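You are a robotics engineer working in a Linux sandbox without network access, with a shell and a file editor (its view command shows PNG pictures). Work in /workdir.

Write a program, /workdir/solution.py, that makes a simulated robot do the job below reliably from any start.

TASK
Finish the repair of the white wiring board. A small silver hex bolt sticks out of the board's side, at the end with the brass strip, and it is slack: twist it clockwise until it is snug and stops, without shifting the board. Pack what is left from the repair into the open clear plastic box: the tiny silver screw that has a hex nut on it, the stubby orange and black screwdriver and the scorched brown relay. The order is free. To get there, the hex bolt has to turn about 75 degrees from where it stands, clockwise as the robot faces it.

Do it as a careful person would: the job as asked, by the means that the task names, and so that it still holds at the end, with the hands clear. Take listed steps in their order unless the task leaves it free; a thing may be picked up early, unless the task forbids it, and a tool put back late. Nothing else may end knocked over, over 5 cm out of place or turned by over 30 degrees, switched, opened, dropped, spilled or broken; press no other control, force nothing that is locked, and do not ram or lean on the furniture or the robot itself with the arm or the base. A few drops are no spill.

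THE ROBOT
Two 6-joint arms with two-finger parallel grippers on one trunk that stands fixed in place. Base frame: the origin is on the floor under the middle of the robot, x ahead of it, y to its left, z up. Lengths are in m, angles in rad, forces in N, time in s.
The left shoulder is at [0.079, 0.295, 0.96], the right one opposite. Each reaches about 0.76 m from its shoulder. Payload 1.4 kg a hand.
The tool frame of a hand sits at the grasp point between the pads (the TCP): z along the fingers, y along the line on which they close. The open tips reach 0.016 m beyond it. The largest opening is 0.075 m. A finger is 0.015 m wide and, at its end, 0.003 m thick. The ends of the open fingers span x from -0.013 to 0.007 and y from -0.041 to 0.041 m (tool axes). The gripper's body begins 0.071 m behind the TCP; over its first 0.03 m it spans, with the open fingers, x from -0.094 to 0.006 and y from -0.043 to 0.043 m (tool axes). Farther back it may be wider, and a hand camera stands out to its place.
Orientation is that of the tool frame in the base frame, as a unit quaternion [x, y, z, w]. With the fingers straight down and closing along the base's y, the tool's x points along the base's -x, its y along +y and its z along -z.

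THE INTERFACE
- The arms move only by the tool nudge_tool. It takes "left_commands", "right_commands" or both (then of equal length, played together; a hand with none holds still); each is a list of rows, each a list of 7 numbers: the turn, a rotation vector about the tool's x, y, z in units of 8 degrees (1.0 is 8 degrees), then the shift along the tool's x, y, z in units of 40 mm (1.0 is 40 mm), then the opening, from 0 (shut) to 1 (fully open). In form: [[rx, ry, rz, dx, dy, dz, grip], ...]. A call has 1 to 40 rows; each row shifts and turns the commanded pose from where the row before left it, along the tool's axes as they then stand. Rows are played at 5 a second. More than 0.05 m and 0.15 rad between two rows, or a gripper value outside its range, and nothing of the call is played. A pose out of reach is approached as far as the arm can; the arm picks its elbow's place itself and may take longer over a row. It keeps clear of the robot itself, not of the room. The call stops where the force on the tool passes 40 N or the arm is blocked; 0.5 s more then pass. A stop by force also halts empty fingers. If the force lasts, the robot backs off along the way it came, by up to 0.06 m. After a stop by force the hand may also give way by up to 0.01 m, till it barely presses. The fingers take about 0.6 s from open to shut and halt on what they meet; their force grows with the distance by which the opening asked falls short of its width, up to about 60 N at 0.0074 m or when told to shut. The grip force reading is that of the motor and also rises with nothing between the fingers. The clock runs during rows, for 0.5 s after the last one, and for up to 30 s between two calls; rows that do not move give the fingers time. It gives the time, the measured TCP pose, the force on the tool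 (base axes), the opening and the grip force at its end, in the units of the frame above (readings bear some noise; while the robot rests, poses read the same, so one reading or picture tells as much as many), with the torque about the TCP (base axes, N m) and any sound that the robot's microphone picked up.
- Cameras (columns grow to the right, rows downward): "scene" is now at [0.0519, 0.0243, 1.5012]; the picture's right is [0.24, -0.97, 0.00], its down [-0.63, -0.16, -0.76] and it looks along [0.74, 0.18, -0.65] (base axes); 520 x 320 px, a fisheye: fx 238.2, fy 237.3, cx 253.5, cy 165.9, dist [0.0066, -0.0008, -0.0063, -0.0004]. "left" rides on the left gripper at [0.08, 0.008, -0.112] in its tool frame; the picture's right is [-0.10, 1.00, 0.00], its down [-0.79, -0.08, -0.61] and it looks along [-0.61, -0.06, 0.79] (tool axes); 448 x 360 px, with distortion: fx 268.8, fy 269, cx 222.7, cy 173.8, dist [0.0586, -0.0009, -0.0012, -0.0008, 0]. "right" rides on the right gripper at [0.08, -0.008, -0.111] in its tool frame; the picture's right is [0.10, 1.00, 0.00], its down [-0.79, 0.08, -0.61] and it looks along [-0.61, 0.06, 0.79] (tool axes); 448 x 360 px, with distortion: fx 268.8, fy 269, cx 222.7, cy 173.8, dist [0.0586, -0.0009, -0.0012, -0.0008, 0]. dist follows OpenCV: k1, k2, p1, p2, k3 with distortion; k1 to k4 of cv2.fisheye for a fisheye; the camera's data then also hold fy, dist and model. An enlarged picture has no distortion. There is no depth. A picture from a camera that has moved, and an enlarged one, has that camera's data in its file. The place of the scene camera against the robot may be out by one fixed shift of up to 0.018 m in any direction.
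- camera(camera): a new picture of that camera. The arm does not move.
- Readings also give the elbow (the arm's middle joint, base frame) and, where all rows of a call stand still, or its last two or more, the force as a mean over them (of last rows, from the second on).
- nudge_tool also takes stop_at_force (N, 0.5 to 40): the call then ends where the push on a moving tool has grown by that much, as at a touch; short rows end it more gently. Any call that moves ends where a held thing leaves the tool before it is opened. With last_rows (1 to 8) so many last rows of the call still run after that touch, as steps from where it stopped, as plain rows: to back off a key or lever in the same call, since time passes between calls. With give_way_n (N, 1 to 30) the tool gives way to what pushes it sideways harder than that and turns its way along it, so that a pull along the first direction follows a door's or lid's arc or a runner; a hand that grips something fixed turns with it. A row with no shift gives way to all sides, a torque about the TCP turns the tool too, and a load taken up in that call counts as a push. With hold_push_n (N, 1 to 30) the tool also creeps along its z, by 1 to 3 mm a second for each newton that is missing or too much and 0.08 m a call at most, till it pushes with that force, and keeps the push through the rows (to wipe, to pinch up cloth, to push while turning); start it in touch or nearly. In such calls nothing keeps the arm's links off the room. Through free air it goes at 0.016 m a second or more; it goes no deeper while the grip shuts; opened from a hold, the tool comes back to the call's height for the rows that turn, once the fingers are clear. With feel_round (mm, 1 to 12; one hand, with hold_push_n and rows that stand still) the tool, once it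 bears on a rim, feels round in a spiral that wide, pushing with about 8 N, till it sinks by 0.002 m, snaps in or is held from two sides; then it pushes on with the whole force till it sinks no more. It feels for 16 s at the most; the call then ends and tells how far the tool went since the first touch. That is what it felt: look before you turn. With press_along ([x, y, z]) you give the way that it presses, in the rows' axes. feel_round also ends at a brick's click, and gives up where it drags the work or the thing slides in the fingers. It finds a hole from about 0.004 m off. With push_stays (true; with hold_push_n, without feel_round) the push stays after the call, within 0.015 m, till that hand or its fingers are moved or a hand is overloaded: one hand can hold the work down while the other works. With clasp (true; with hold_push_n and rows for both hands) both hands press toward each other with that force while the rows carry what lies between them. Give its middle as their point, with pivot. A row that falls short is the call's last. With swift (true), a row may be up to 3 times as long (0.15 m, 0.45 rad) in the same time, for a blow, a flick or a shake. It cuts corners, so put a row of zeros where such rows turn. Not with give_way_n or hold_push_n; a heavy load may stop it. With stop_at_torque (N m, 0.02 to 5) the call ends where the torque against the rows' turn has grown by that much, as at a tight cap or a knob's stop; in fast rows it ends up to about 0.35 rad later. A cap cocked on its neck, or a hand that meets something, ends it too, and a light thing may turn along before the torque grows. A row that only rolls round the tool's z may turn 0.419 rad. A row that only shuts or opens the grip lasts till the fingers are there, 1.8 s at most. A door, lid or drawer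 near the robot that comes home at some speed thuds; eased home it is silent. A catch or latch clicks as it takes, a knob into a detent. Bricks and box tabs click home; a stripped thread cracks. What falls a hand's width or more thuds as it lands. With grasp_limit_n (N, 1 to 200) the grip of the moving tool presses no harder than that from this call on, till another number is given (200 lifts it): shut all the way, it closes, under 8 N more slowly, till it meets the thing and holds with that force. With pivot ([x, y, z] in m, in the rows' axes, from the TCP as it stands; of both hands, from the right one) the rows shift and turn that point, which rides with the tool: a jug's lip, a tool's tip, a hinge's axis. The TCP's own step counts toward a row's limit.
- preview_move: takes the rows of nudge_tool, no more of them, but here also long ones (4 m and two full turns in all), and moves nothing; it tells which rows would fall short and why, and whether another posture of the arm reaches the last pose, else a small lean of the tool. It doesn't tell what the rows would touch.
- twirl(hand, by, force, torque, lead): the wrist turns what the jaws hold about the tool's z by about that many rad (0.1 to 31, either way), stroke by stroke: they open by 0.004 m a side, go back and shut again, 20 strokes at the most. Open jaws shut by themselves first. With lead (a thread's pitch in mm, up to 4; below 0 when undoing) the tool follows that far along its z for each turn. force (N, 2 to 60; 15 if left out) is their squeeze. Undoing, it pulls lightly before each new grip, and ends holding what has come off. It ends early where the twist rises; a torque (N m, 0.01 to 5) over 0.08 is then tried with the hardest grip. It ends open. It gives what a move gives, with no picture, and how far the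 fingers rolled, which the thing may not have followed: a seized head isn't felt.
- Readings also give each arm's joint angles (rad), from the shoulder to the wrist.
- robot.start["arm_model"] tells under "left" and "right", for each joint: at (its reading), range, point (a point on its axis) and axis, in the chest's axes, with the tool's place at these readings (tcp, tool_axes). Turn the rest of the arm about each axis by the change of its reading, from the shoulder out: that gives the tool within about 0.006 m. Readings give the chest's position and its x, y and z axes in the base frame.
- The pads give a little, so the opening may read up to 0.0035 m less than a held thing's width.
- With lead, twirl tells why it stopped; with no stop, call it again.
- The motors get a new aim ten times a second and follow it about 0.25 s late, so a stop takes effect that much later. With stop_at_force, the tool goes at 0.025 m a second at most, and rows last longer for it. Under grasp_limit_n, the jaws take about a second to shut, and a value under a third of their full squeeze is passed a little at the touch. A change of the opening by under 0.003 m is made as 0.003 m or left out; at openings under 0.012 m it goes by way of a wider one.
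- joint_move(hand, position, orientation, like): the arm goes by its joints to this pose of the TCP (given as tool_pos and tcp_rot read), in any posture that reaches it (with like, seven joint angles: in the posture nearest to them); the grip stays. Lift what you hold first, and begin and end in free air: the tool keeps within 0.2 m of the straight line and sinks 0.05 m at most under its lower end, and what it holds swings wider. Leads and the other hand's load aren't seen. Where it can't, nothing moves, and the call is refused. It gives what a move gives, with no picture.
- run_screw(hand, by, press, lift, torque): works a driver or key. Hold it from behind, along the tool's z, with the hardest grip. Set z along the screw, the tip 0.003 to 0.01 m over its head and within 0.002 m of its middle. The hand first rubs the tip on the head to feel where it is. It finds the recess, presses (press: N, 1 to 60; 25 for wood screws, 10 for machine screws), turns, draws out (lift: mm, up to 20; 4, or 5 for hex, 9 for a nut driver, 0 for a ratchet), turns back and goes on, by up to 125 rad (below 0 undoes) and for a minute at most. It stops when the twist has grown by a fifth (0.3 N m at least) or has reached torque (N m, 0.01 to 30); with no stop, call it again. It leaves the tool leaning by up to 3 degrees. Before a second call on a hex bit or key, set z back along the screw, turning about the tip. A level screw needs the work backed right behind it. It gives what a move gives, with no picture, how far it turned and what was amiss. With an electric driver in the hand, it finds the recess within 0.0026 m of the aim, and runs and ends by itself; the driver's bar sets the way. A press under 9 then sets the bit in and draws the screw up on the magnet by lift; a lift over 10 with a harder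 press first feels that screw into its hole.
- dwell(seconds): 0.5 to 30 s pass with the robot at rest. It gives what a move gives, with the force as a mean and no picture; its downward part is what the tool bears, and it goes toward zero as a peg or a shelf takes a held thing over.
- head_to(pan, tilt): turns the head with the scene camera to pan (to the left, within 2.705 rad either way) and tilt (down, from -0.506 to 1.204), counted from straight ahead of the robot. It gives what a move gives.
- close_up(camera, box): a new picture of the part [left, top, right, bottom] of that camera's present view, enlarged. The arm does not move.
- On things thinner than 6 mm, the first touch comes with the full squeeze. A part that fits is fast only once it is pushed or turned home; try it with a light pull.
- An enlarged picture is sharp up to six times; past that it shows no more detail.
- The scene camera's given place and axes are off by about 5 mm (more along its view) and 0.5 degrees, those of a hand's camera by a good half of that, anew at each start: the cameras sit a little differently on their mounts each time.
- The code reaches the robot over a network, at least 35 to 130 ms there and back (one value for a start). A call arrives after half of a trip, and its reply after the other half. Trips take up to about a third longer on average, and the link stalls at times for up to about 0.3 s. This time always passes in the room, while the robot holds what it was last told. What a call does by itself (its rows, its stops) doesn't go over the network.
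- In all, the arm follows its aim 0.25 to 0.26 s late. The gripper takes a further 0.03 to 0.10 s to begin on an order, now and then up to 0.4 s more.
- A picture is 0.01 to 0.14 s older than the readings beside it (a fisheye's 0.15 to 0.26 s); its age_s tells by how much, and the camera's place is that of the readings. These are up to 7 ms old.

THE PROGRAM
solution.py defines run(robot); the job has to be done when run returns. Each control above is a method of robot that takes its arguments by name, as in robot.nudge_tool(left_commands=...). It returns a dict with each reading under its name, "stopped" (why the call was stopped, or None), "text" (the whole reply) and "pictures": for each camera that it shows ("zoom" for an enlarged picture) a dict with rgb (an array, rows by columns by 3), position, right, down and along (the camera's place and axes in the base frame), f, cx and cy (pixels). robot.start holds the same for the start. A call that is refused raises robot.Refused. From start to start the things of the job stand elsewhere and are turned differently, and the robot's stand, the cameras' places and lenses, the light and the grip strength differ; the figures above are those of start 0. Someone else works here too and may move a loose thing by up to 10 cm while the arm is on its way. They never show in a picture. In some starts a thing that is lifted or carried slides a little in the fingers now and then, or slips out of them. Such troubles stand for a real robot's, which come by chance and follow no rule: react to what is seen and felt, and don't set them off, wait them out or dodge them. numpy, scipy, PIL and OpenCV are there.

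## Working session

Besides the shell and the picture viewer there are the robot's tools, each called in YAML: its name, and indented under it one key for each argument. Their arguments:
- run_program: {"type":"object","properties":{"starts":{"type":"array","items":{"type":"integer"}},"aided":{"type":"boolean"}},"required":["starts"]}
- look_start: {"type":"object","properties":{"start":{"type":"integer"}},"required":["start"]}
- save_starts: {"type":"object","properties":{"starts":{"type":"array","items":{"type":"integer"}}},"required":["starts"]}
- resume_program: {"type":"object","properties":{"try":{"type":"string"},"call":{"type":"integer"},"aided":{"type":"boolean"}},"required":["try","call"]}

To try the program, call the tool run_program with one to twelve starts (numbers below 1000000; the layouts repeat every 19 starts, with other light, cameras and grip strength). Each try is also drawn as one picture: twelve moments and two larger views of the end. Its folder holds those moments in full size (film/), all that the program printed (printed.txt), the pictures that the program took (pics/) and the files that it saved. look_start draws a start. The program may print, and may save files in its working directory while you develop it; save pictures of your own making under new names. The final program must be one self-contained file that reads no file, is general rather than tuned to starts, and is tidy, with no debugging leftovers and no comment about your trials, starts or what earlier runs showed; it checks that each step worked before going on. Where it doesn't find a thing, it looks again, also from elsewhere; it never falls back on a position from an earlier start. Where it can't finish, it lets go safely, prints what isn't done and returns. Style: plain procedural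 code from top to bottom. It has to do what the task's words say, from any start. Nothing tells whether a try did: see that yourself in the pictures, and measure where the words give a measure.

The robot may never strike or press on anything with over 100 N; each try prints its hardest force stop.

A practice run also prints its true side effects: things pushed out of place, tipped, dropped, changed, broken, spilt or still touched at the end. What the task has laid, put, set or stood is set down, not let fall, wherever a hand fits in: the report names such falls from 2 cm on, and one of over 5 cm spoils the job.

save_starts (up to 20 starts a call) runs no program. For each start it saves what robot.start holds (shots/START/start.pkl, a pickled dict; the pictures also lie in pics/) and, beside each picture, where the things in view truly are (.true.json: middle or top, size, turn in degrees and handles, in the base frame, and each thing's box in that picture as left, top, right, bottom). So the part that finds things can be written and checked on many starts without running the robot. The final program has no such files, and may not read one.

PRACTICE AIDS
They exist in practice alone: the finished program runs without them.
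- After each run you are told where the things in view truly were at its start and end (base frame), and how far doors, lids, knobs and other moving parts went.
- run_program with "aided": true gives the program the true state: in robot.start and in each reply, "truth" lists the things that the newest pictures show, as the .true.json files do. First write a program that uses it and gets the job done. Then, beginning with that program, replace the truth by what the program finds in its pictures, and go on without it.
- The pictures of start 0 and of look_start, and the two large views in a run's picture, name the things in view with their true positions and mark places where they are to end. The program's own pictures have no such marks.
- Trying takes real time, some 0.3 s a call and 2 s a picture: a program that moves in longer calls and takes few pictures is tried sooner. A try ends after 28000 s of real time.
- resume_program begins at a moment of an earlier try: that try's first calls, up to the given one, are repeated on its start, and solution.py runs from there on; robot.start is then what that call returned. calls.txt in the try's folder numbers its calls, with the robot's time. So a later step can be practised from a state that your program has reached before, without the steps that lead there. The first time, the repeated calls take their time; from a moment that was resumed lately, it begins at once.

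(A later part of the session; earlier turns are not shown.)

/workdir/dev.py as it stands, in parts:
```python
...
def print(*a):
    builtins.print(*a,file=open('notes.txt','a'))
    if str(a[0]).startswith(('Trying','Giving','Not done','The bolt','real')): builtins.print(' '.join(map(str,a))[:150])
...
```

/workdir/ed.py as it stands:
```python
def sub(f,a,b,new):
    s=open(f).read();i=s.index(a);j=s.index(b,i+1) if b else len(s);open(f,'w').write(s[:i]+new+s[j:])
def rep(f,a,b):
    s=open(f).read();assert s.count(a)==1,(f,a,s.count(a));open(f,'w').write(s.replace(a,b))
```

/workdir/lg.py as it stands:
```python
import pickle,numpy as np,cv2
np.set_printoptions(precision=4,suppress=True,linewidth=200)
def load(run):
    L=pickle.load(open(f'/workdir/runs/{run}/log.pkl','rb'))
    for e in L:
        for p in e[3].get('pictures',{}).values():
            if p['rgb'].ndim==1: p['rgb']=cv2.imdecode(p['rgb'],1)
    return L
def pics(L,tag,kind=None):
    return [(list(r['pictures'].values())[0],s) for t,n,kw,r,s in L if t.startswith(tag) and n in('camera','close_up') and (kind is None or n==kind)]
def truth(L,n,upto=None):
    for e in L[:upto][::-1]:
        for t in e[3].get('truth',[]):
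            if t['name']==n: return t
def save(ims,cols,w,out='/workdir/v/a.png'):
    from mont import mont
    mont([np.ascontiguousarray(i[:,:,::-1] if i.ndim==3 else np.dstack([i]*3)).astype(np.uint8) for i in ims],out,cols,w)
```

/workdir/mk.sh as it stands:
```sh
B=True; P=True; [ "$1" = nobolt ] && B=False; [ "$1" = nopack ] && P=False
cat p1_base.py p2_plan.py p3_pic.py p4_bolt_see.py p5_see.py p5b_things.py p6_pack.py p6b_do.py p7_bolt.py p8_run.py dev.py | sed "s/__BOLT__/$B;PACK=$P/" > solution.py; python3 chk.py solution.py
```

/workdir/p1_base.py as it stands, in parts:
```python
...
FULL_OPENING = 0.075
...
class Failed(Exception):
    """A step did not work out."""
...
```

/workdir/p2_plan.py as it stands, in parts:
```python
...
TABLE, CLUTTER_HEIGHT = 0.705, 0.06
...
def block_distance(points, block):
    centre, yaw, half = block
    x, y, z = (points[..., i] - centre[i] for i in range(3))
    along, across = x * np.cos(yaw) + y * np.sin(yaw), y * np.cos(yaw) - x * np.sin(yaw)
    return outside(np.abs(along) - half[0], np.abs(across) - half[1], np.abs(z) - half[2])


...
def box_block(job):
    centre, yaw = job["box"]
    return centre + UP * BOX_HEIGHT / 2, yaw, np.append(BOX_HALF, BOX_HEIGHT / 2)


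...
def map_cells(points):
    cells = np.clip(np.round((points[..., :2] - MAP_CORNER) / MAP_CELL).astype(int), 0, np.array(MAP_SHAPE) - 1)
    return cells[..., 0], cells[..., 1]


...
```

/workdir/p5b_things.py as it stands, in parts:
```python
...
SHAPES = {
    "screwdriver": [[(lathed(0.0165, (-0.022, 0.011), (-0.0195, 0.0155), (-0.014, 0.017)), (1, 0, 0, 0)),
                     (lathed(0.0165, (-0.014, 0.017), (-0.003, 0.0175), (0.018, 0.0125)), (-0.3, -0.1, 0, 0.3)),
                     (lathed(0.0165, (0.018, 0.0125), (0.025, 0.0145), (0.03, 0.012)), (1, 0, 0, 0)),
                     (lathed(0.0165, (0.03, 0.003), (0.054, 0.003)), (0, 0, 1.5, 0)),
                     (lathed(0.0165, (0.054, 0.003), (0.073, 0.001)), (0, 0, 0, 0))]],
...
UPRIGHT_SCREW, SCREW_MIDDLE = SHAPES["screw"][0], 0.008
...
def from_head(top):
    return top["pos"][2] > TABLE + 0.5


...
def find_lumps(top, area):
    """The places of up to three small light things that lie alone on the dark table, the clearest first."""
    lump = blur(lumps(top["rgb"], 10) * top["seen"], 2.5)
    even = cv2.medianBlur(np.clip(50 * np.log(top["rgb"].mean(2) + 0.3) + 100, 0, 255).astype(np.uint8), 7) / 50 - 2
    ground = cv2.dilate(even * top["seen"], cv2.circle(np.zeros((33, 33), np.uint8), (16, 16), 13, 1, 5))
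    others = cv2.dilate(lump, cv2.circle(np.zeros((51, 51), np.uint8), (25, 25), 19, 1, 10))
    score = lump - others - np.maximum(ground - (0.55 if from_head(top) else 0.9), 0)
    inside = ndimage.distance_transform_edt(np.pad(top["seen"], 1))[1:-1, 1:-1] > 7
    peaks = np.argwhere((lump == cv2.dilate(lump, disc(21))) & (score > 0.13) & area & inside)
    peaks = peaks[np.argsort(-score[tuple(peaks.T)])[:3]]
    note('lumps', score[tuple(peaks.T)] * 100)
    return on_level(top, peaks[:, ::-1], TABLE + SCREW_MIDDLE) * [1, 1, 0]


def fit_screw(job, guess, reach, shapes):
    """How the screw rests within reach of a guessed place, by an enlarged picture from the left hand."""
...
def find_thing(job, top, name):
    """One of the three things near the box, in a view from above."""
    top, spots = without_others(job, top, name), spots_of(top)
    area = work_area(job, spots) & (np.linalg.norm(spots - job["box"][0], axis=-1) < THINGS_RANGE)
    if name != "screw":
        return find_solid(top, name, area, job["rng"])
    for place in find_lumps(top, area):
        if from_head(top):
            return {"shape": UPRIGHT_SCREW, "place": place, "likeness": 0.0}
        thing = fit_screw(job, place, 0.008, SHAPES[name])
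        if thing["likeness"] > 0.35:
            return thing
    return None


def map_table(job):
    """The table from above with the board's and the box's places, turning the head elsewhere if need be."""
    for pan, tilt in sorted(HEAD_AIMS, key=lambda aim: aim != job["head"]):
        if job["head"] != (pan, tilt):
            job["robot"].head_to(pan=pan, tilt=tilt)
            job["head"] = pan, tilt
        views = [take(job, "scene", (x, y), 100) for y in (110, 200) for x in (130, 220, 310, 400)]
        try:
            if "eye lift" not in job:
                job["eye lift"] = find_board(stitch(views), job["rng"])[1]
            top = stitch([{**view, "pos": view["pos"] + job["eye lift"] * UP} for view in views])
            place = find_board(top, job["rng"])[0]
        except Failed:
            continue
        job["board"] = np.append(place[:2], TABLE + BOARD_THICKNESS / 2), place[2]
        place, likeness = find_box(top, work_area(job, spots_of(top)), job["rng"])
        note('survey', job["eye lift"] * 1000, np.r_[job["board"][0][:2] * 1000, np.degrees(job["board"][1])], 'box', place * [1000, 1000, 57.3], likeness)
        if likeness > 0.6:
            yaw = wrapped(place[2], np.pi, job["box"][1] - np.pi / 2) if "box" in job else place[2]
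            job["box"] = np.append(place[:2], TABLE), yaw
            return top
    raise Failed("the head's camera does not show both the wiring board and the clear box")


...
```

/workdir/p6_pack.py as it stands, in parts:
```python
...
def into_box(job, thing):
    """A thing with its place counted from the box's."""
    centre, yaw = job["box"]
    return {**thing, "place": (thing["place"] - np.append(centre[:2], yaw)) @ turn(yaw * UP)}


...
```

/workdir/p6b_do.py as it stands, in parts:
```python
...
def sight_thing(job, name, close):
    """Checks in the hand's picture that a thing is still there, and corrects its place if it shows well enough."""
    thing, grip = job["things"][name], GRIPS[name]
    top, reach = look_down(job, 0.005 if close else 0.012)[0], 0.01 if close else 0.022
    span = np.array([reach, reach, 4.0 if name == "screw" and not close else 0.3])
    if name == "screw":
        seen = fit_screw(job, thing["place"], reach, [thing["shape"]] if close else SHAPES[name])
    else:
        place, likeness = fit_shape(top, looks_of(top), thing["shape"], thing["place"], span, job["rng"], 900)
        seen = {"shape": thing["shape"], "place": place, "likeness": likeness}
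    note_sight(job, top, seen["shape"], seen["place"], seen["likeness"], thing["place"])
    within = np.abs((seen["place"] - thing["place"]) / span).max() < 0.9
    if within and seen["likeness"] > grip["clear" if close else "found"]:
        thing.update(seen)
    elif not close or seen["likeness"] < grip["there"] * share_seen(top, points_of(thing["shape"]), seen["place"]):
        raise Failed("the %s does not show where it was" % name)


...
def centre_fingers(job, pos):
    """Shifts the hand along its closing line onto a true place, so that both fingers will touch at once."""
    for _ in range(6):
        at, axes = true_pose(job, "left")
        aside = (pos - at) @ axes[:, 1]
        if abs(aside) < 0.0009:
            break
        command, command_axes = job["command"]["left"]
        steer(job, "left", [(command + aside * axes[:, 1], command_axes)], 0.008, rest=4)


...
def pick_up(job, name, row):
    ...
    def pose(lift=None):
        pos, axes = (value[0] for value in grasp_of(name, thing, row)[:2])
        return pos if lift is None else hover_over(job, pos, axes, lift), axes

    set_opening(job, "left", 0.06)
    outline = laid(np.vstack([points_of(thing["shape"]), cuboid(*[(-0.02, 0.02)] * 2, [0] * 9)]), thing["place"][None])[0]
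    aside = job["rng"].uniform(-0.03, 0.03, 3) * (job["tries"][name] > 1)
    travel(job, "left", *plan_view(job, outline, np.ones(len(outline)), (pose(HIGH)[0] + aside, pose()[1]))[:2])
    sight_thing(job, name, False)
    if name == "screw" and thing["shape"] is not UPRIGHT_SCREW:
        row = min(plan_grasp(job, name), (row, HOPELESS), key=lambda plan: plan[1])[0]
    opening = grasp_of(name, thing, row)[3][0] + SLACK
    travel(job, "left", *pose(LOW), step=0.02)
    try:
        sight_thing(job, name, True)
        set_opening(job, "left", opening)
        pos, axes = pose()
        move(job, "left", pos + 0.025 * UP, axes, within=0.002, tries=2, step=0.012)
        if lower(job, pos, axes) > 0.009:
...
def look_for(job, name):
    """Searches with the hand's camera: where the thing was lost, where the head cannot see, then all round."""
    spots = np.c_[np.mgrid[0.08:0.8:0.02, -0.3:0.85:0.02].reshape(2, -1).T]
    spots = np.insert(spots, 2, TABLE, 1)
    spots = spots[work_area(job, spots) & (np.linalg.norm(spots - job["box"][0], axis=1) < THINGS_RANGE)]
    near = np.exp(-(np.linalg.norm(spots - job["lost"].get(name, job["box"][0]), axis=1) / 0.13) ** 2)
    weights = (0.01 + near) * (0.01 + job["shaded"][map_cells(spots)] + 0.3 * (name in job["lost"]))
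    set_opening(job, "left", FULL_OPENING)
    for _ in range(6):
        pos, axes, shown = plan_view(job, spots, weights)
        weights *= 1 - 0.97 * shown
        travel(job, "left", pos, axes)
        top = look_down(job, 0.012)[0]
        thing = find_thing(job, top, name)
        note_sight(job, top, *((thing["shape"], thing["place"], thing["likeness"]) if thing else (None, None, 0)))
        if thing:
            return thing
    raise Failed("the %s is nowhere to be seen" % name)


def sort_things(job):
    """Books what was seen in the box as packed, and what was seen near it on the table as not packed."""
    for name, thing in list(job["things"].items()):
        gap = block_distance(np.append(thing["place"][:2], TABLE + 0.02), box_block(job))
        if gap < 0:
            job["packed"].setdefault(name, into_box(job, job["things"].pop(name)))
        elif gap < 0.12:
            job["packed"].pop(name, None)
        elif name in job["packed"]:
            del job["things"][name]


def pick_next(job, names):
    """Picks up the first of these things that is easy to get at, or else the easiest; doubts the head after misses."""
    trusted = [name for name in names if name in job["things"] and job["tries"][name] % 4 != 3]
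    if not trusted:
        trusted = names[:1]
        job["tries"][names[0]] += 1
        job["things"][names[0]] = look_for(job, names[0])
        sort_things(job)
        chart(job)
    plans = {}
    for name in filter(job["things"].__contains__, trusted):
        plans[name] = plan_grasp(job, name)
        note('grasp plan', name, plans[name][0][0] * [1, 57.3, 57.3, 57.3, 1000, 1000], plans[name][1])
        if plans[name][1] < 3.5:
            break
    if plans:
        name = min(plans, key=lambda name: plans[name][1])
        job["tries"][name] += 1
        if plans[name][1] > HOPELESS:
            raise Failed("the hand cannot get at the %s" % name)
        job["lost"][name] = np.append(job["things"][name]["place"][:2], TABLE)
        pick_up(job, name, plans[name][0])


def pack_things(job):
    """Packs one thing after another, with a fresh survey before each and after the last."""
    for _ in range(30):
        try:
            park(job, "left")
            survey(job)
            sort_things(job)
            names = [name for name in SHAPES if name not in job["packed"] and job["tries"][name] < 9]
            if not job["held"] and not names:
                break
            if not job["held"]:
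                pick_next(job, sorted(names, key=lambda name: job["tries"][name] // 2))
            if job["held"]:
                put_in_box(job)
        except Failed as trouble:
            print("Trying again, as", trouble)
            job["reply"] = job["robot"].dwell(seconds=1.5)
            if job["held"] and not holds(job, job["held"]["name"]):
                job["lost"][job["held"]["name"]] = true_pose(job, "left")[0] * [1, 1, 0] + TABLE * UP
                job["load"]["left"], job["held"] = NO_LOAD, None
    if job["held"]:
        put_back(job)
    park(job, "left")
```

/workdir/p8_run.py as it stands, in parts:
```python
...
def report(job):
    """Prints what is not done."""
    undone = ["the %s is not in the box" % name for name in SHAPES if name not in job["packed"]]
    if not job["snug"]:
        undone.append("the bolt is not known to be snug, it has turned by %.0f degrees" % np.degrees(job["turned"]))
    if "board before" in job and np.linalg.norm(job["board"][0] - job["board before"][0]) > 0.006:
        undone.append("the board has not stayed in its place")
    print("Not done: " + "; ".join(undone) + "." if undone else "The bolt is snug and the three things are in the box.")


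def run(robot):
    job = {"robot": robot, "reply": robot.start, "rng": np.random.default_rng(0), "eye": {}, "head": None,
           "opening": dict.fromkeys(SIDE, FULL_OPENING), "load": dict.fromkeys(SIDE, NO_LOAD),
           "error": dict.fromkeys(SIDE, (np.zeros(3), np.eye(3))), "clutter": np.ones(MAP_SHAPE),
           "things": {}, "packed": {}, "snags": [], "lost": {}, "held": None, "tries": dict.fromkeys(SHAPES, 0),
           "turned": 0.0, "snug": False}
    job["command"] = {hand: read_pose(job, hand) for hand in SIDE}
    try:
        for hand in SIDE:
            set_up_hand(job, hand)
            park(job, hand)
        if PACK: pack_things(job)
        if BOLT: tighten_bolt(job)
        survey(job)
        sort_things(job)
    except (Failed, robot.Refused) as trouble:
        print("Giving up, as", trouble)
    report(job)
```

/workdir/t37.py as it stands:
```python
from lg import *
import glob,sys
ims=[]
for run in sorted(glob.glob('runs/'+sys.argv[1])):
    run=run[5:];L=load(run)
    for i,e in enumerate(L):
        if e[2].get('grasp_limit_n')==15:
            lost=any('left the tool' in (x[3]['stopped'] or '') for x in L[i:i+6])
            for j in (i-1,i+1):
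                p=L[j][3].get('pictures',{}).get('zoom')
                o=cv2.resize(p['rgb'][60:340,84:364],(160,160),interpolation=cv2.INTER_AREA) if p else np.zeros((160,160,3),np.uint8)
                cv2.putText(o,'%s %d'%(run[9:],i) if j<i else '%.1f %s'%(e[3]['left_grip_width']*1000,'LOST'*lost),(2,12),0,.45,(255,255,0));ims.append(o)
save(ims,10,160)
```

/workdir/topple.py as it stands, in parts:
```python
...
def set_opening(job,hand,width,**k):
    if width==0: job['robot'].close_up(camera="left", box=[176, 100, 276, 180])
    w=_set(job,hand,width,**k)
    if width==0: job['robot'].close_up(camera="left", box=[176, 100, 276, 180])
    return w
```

```bash
cd /workdir && cut -c1-150 runs/020_start105/notes.txt | grep -v '^survey\|^things' | head -90; python3 -c "
import cv2
a=cv2.imread('runs/020_start105/shots.jpg');print(a.shape);cv2.imwrite('v/a.png',a[:1500])"
```

```text
lumps [14]
grasp plan screw [  0 -19   0   0   0  12] 0.25
locate [65 65 65] [-13   7   0] [ 1 -3  6]
 screw fit [-8  4 -1]
 saw 0.04 [ 16 -14 -69]
Trying again, as the screw does not show where it was
lumps [16]
grasp plan screw [  0 -45   0   0   0  12] 0.21
locate [86 86 86] [-15   9   0] [ 0 -3  6]
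 screw fit [-20  -8  -7]
 saw -0.07 [  8  -2 138]
Trying again, as the screw does not show where it was
lumps [15]
grasp plan screw [ 0 85  0  0 -1 12] 0.26
locate [82 82 82] [-11  14   1] [ 0 -3  5]
 screw fit [-34 -27 -26]
 saw -0.26 [ 15 -12 -48]
Trying again, as the screw does not show where it was
lumps [16]
locate [83 83 83] [-13  17   3] [0 1 5]
lumps []
 saw 0
locate [77 77 77] [-13   5  -4] [ 2 -4  6]
lumps []
 saw 0
locate [75 75 75] [-11  13   6] [-1 -1  5]
lumps []
 saw 0
locate [86 86 86] [-17   9   1] [ 0 -5  5]
lumps [61]
 screw fit [81 68 62]
 saw 0.81
grasp plan screw [ 0  1  0  0 -1 12] 0.2
locate [90 90 90] [-12  10   0] [ 2 -2  6]
 screw fit [80 74 67]
 saw 0.8 [ 2 -3  0]
locate [92 92 92] [-11   9   0] [ 2 -3  6]
 screw fit [83]
 saw 0.83 [ 2 -1  0]
  at [ 0.4 -0.4 -0.3] [ 0. -0.  0.] [-1.1, -1.1, 1.8] 0.0281 #89
grip 8.9
release plan [-51   0   3   1   0   0] 0.03
locate [78 78 78] [-10  13   1] [ 1 -3  5]
 saw 0.7 [-4  1  0]
release plan [-50   3   3  -4   0   0] 0.03 0.03
locate [88 88 88] [-9  8  1] [ 0 -4  5]
 saw 0.38 [3 0 0]
  at [ 1.7 -0.4 -0.3] [ 0. -0. -0.] [-0.1, 1.0, 1.4] 0.0089 #102
  at [ 1.7 -0.4 -0.3] [ 0. -0. -0.] [-0.7, 1.0, 0.5] 0.0178 #104
lumps [16]
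grasp plan screw [  0 -26   0   0  -1  12] 0.2
locate [70 70 70] [-15   7   0] [ 0 -4  6]
 screw fit [-13   8   4]
 saw 0.08 [ 14 -11 -61]
Trying again, as the screw does not show where it was
lumps [14]
grasp plan screw [  0 -48   0   0   0  12] 0.28
locate [86 86 86] [-16   9   0] [ 0 -3  6]
 screw fit [-11   9   7]
 saw 0.09 [ 16  -9 -47]
Trying again, as the screw does not show where it was
lumps [14]
locate [82 82 82] [-17   6  -2] [ 0 -5  5]
lumps []
 saw 0
locate [79 79 79] [-12   6  -2] [ 1 -2  6]
lumps []
 saw 0
locate [80 80 80] [-17   7  -4] [ 1 -6  5]
lumps []
 saw 0
locate [75 75 75] [-12  14   5] [-1 -2  5]
lumps []
 saw 0
locate [98 98 99] [-9 12 -9] [3 1 5]
lumps []
 saw 0
locate [67 67 67] [-22  10   2] [-2 -6  3]
lumps [66]
 screw fit [-41 -32 -28]
 saw 0
Trying again, as the screw is nowhere to be seen
lumps [17]
grasp plan screw [  0 -53   0   0  -1  12] 0.22
locate [79 79 79] [-16   8   1] [ 0 -3  6]
 screw fit [-13   4  -3]
 saw 0.04 [ 15  -9 -29]
Trying again, as the screw does not show where it was
lumps [16]
lumps [15]
(2100, 1800, 3)
```

View /workdir/v/a.png

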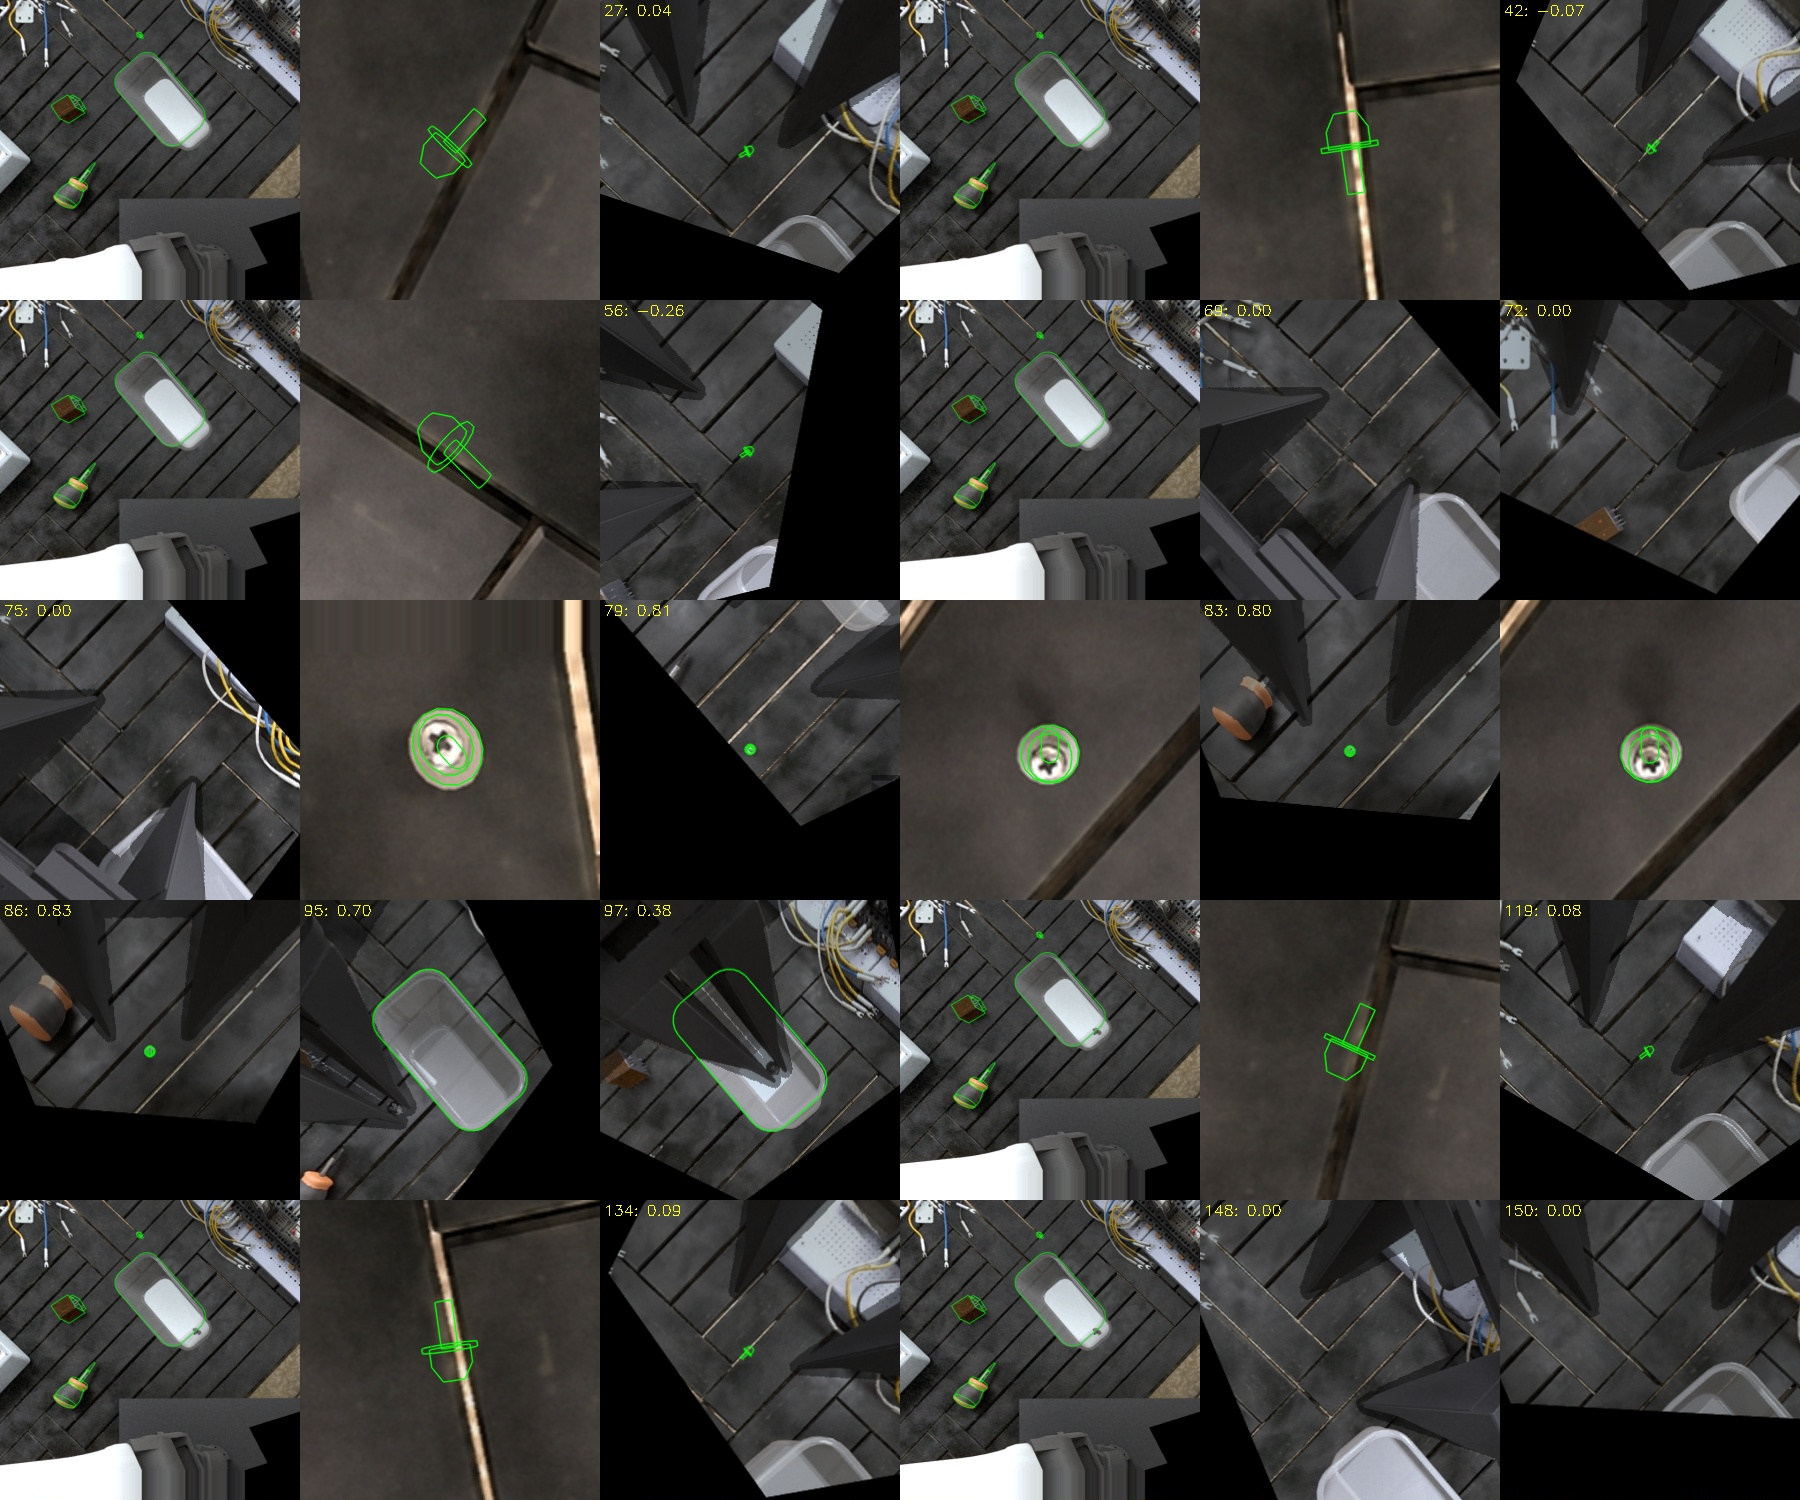

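```bash
cd /workdir && for r in 3 8 17 104 106; do echo "== $r"; grep 'lumps\|screw fit\|^grip\|Trying' runs/020_start$r/notes.txt | tr '\n' ';' | cut -c1-700; echo; done; python3 t37.py '020*'
```

```text
== 3
lumps [65]; screw fit [80 77 69]; screw fit [85];Trying again, as toppled;lumps [52]; screw fit [50 60 66]; screw fit [88];grip 9.0;lumps [];lumps [];

== 8
lumps [65]; screw fit [79 75 72]; screw fit [62];Trying again, as toppled;lumps [78]; screw fit [76 71 67]; screw fit [90];grip 8.7;lumps [];lumps [];

== 17
lumps [56]; screw fit [74 75 73]; screw fit [79];Trying again, as toppled;lumps [];lumps [59]; screw fit [68 78 88]; screw fit [82 74 87]; screw fit [84];grip 9.0;lumps [];lumps [];

== 104
lumps [67]; screw fit [75 73 67]; screw fit [82];Trying again, as toppled;lumps [27]; screw fit [75 79 80]; screw fit [81];grip 9.1;lumps [];lumps [];

== 106
lumps [72]; screw fit [75 74 70]; screw fit [75];Trying again, as toppled;lumps [67]; screw fit [79 85 85]; screw fit [81];grip 8.4;lumps [];lumps [];
```

View /workdir/v/a.png

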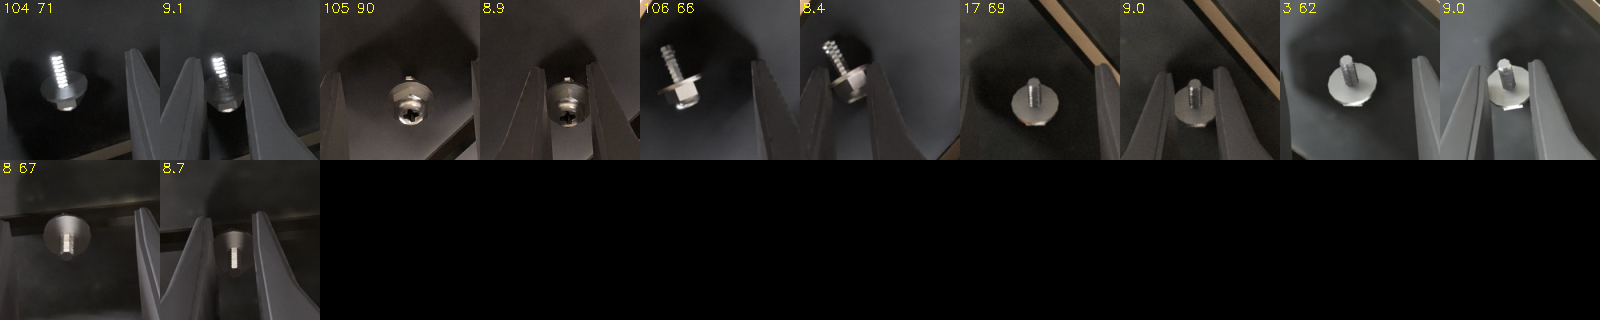

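```bash
cd /workdir && python3 - <<'E'
from ed import *
rep('p5b_things.py','(score > 0.13) & area & inside)','(score > (0.21 if from_head(top) else 0.13)) & area & inside)')
sub('p5b_things.py','    for place in find_lumps(top, area):','def map_table','''    for place in find_lumps(top, area):
        if not from_head(top):
            thing = fit_screw(job, place, 0.008, SHAPES[name])
            if thing["likeness"] > 0.35:
                return thing
        elif all(np.linalg.norm((place - spot)[:2]) > 0.008 for spot in job["disproved"]):
            return {"shape": UPRIGHT_SCREW, "place": place, "likeness": 0.0}
    return None


''')
rep('p6b_do.py','''        raise Failed("the %s does not show where it was" % name)
''','''        job["disproved"].append(thing["place"])
        raise Failed("the %s does not show where it was" % name)
''')
rep('p6b_do.py','''    sight_thing(job, name, False)
''','''    sight_thing(job, name, False)
    job["packed"].pop(name, None)
''')
sub('p6b_do.py','    near = np.exp(-(np.linalg.norm(spots - job["lost"]','    set_opening(job, "left", FULL_OPENING)','''    near_box, near_loss = (np.exp(-(np.linalg.norm(spots - place, axis=1) / 0.13) ** 2)
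                           for place in (job["box"][0], job["lost"].get(name, np.inf)))
    shaded = job["shaded"][map_cells(spots)]
    weights = (0.01 + near_box) * (0.01 + shaded) + near_loss * (0.3 + shaded)
''')
rep('p6b_do.py','''    for _ in range(6):
        pos, axes, shown = plan_view''','''    for _ in range(7):
        pos, axes, shown = plan_view''')
sub('p6b_do.py','def sort_things','def pick_next','''def sort_things(job):
    """Books what was seen in the box as packed, and forgets far-off likenesses of what is packed."""
    for name, thing in list(job["things"].items()):
        gap = block_distance(np.append(thing["place"][:2], TABLE + 0.02), box_block(job))
        if gap < 0:
            job["packed"].setdefault(name, into_box(job, job["things"].pop(name)))
        elif gap > 0.12 and name in job["packed"]:
            del job["things"][name]


def unpacked(job):
    return [name for name in SHAPES if name not in job["packed"] or name in job["things"]]


''')
rep('p6b_do.py','[name for name in SHAPES if name not in job["packed"] and job["tries"][name] < 9]','[name for name in unpacked(job) if job["tries"][name] < 9]')
rep('p8_run.py','["the %s is not in the box" % name for name in SHAPES if name not in job["packed"]]','["the %s is not known to be in the box" % name for name in unpacked(job)]')
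rep('p8_run.py','"lost": {}, "held": None, "tries": dict.fromkeys(SHAPES, 0),\n           "turned"','"lost": {}, "disproved": [], "held": None,\n           "tries": dict.fromkeys(SHAPES, 0), "turned"')
E
rm -f runs/020*/tops.pkl; sh mk.sh
```

```text
unused ['NM', 'VERB', 'screw_shape', 'tag'] 1727 lines
```

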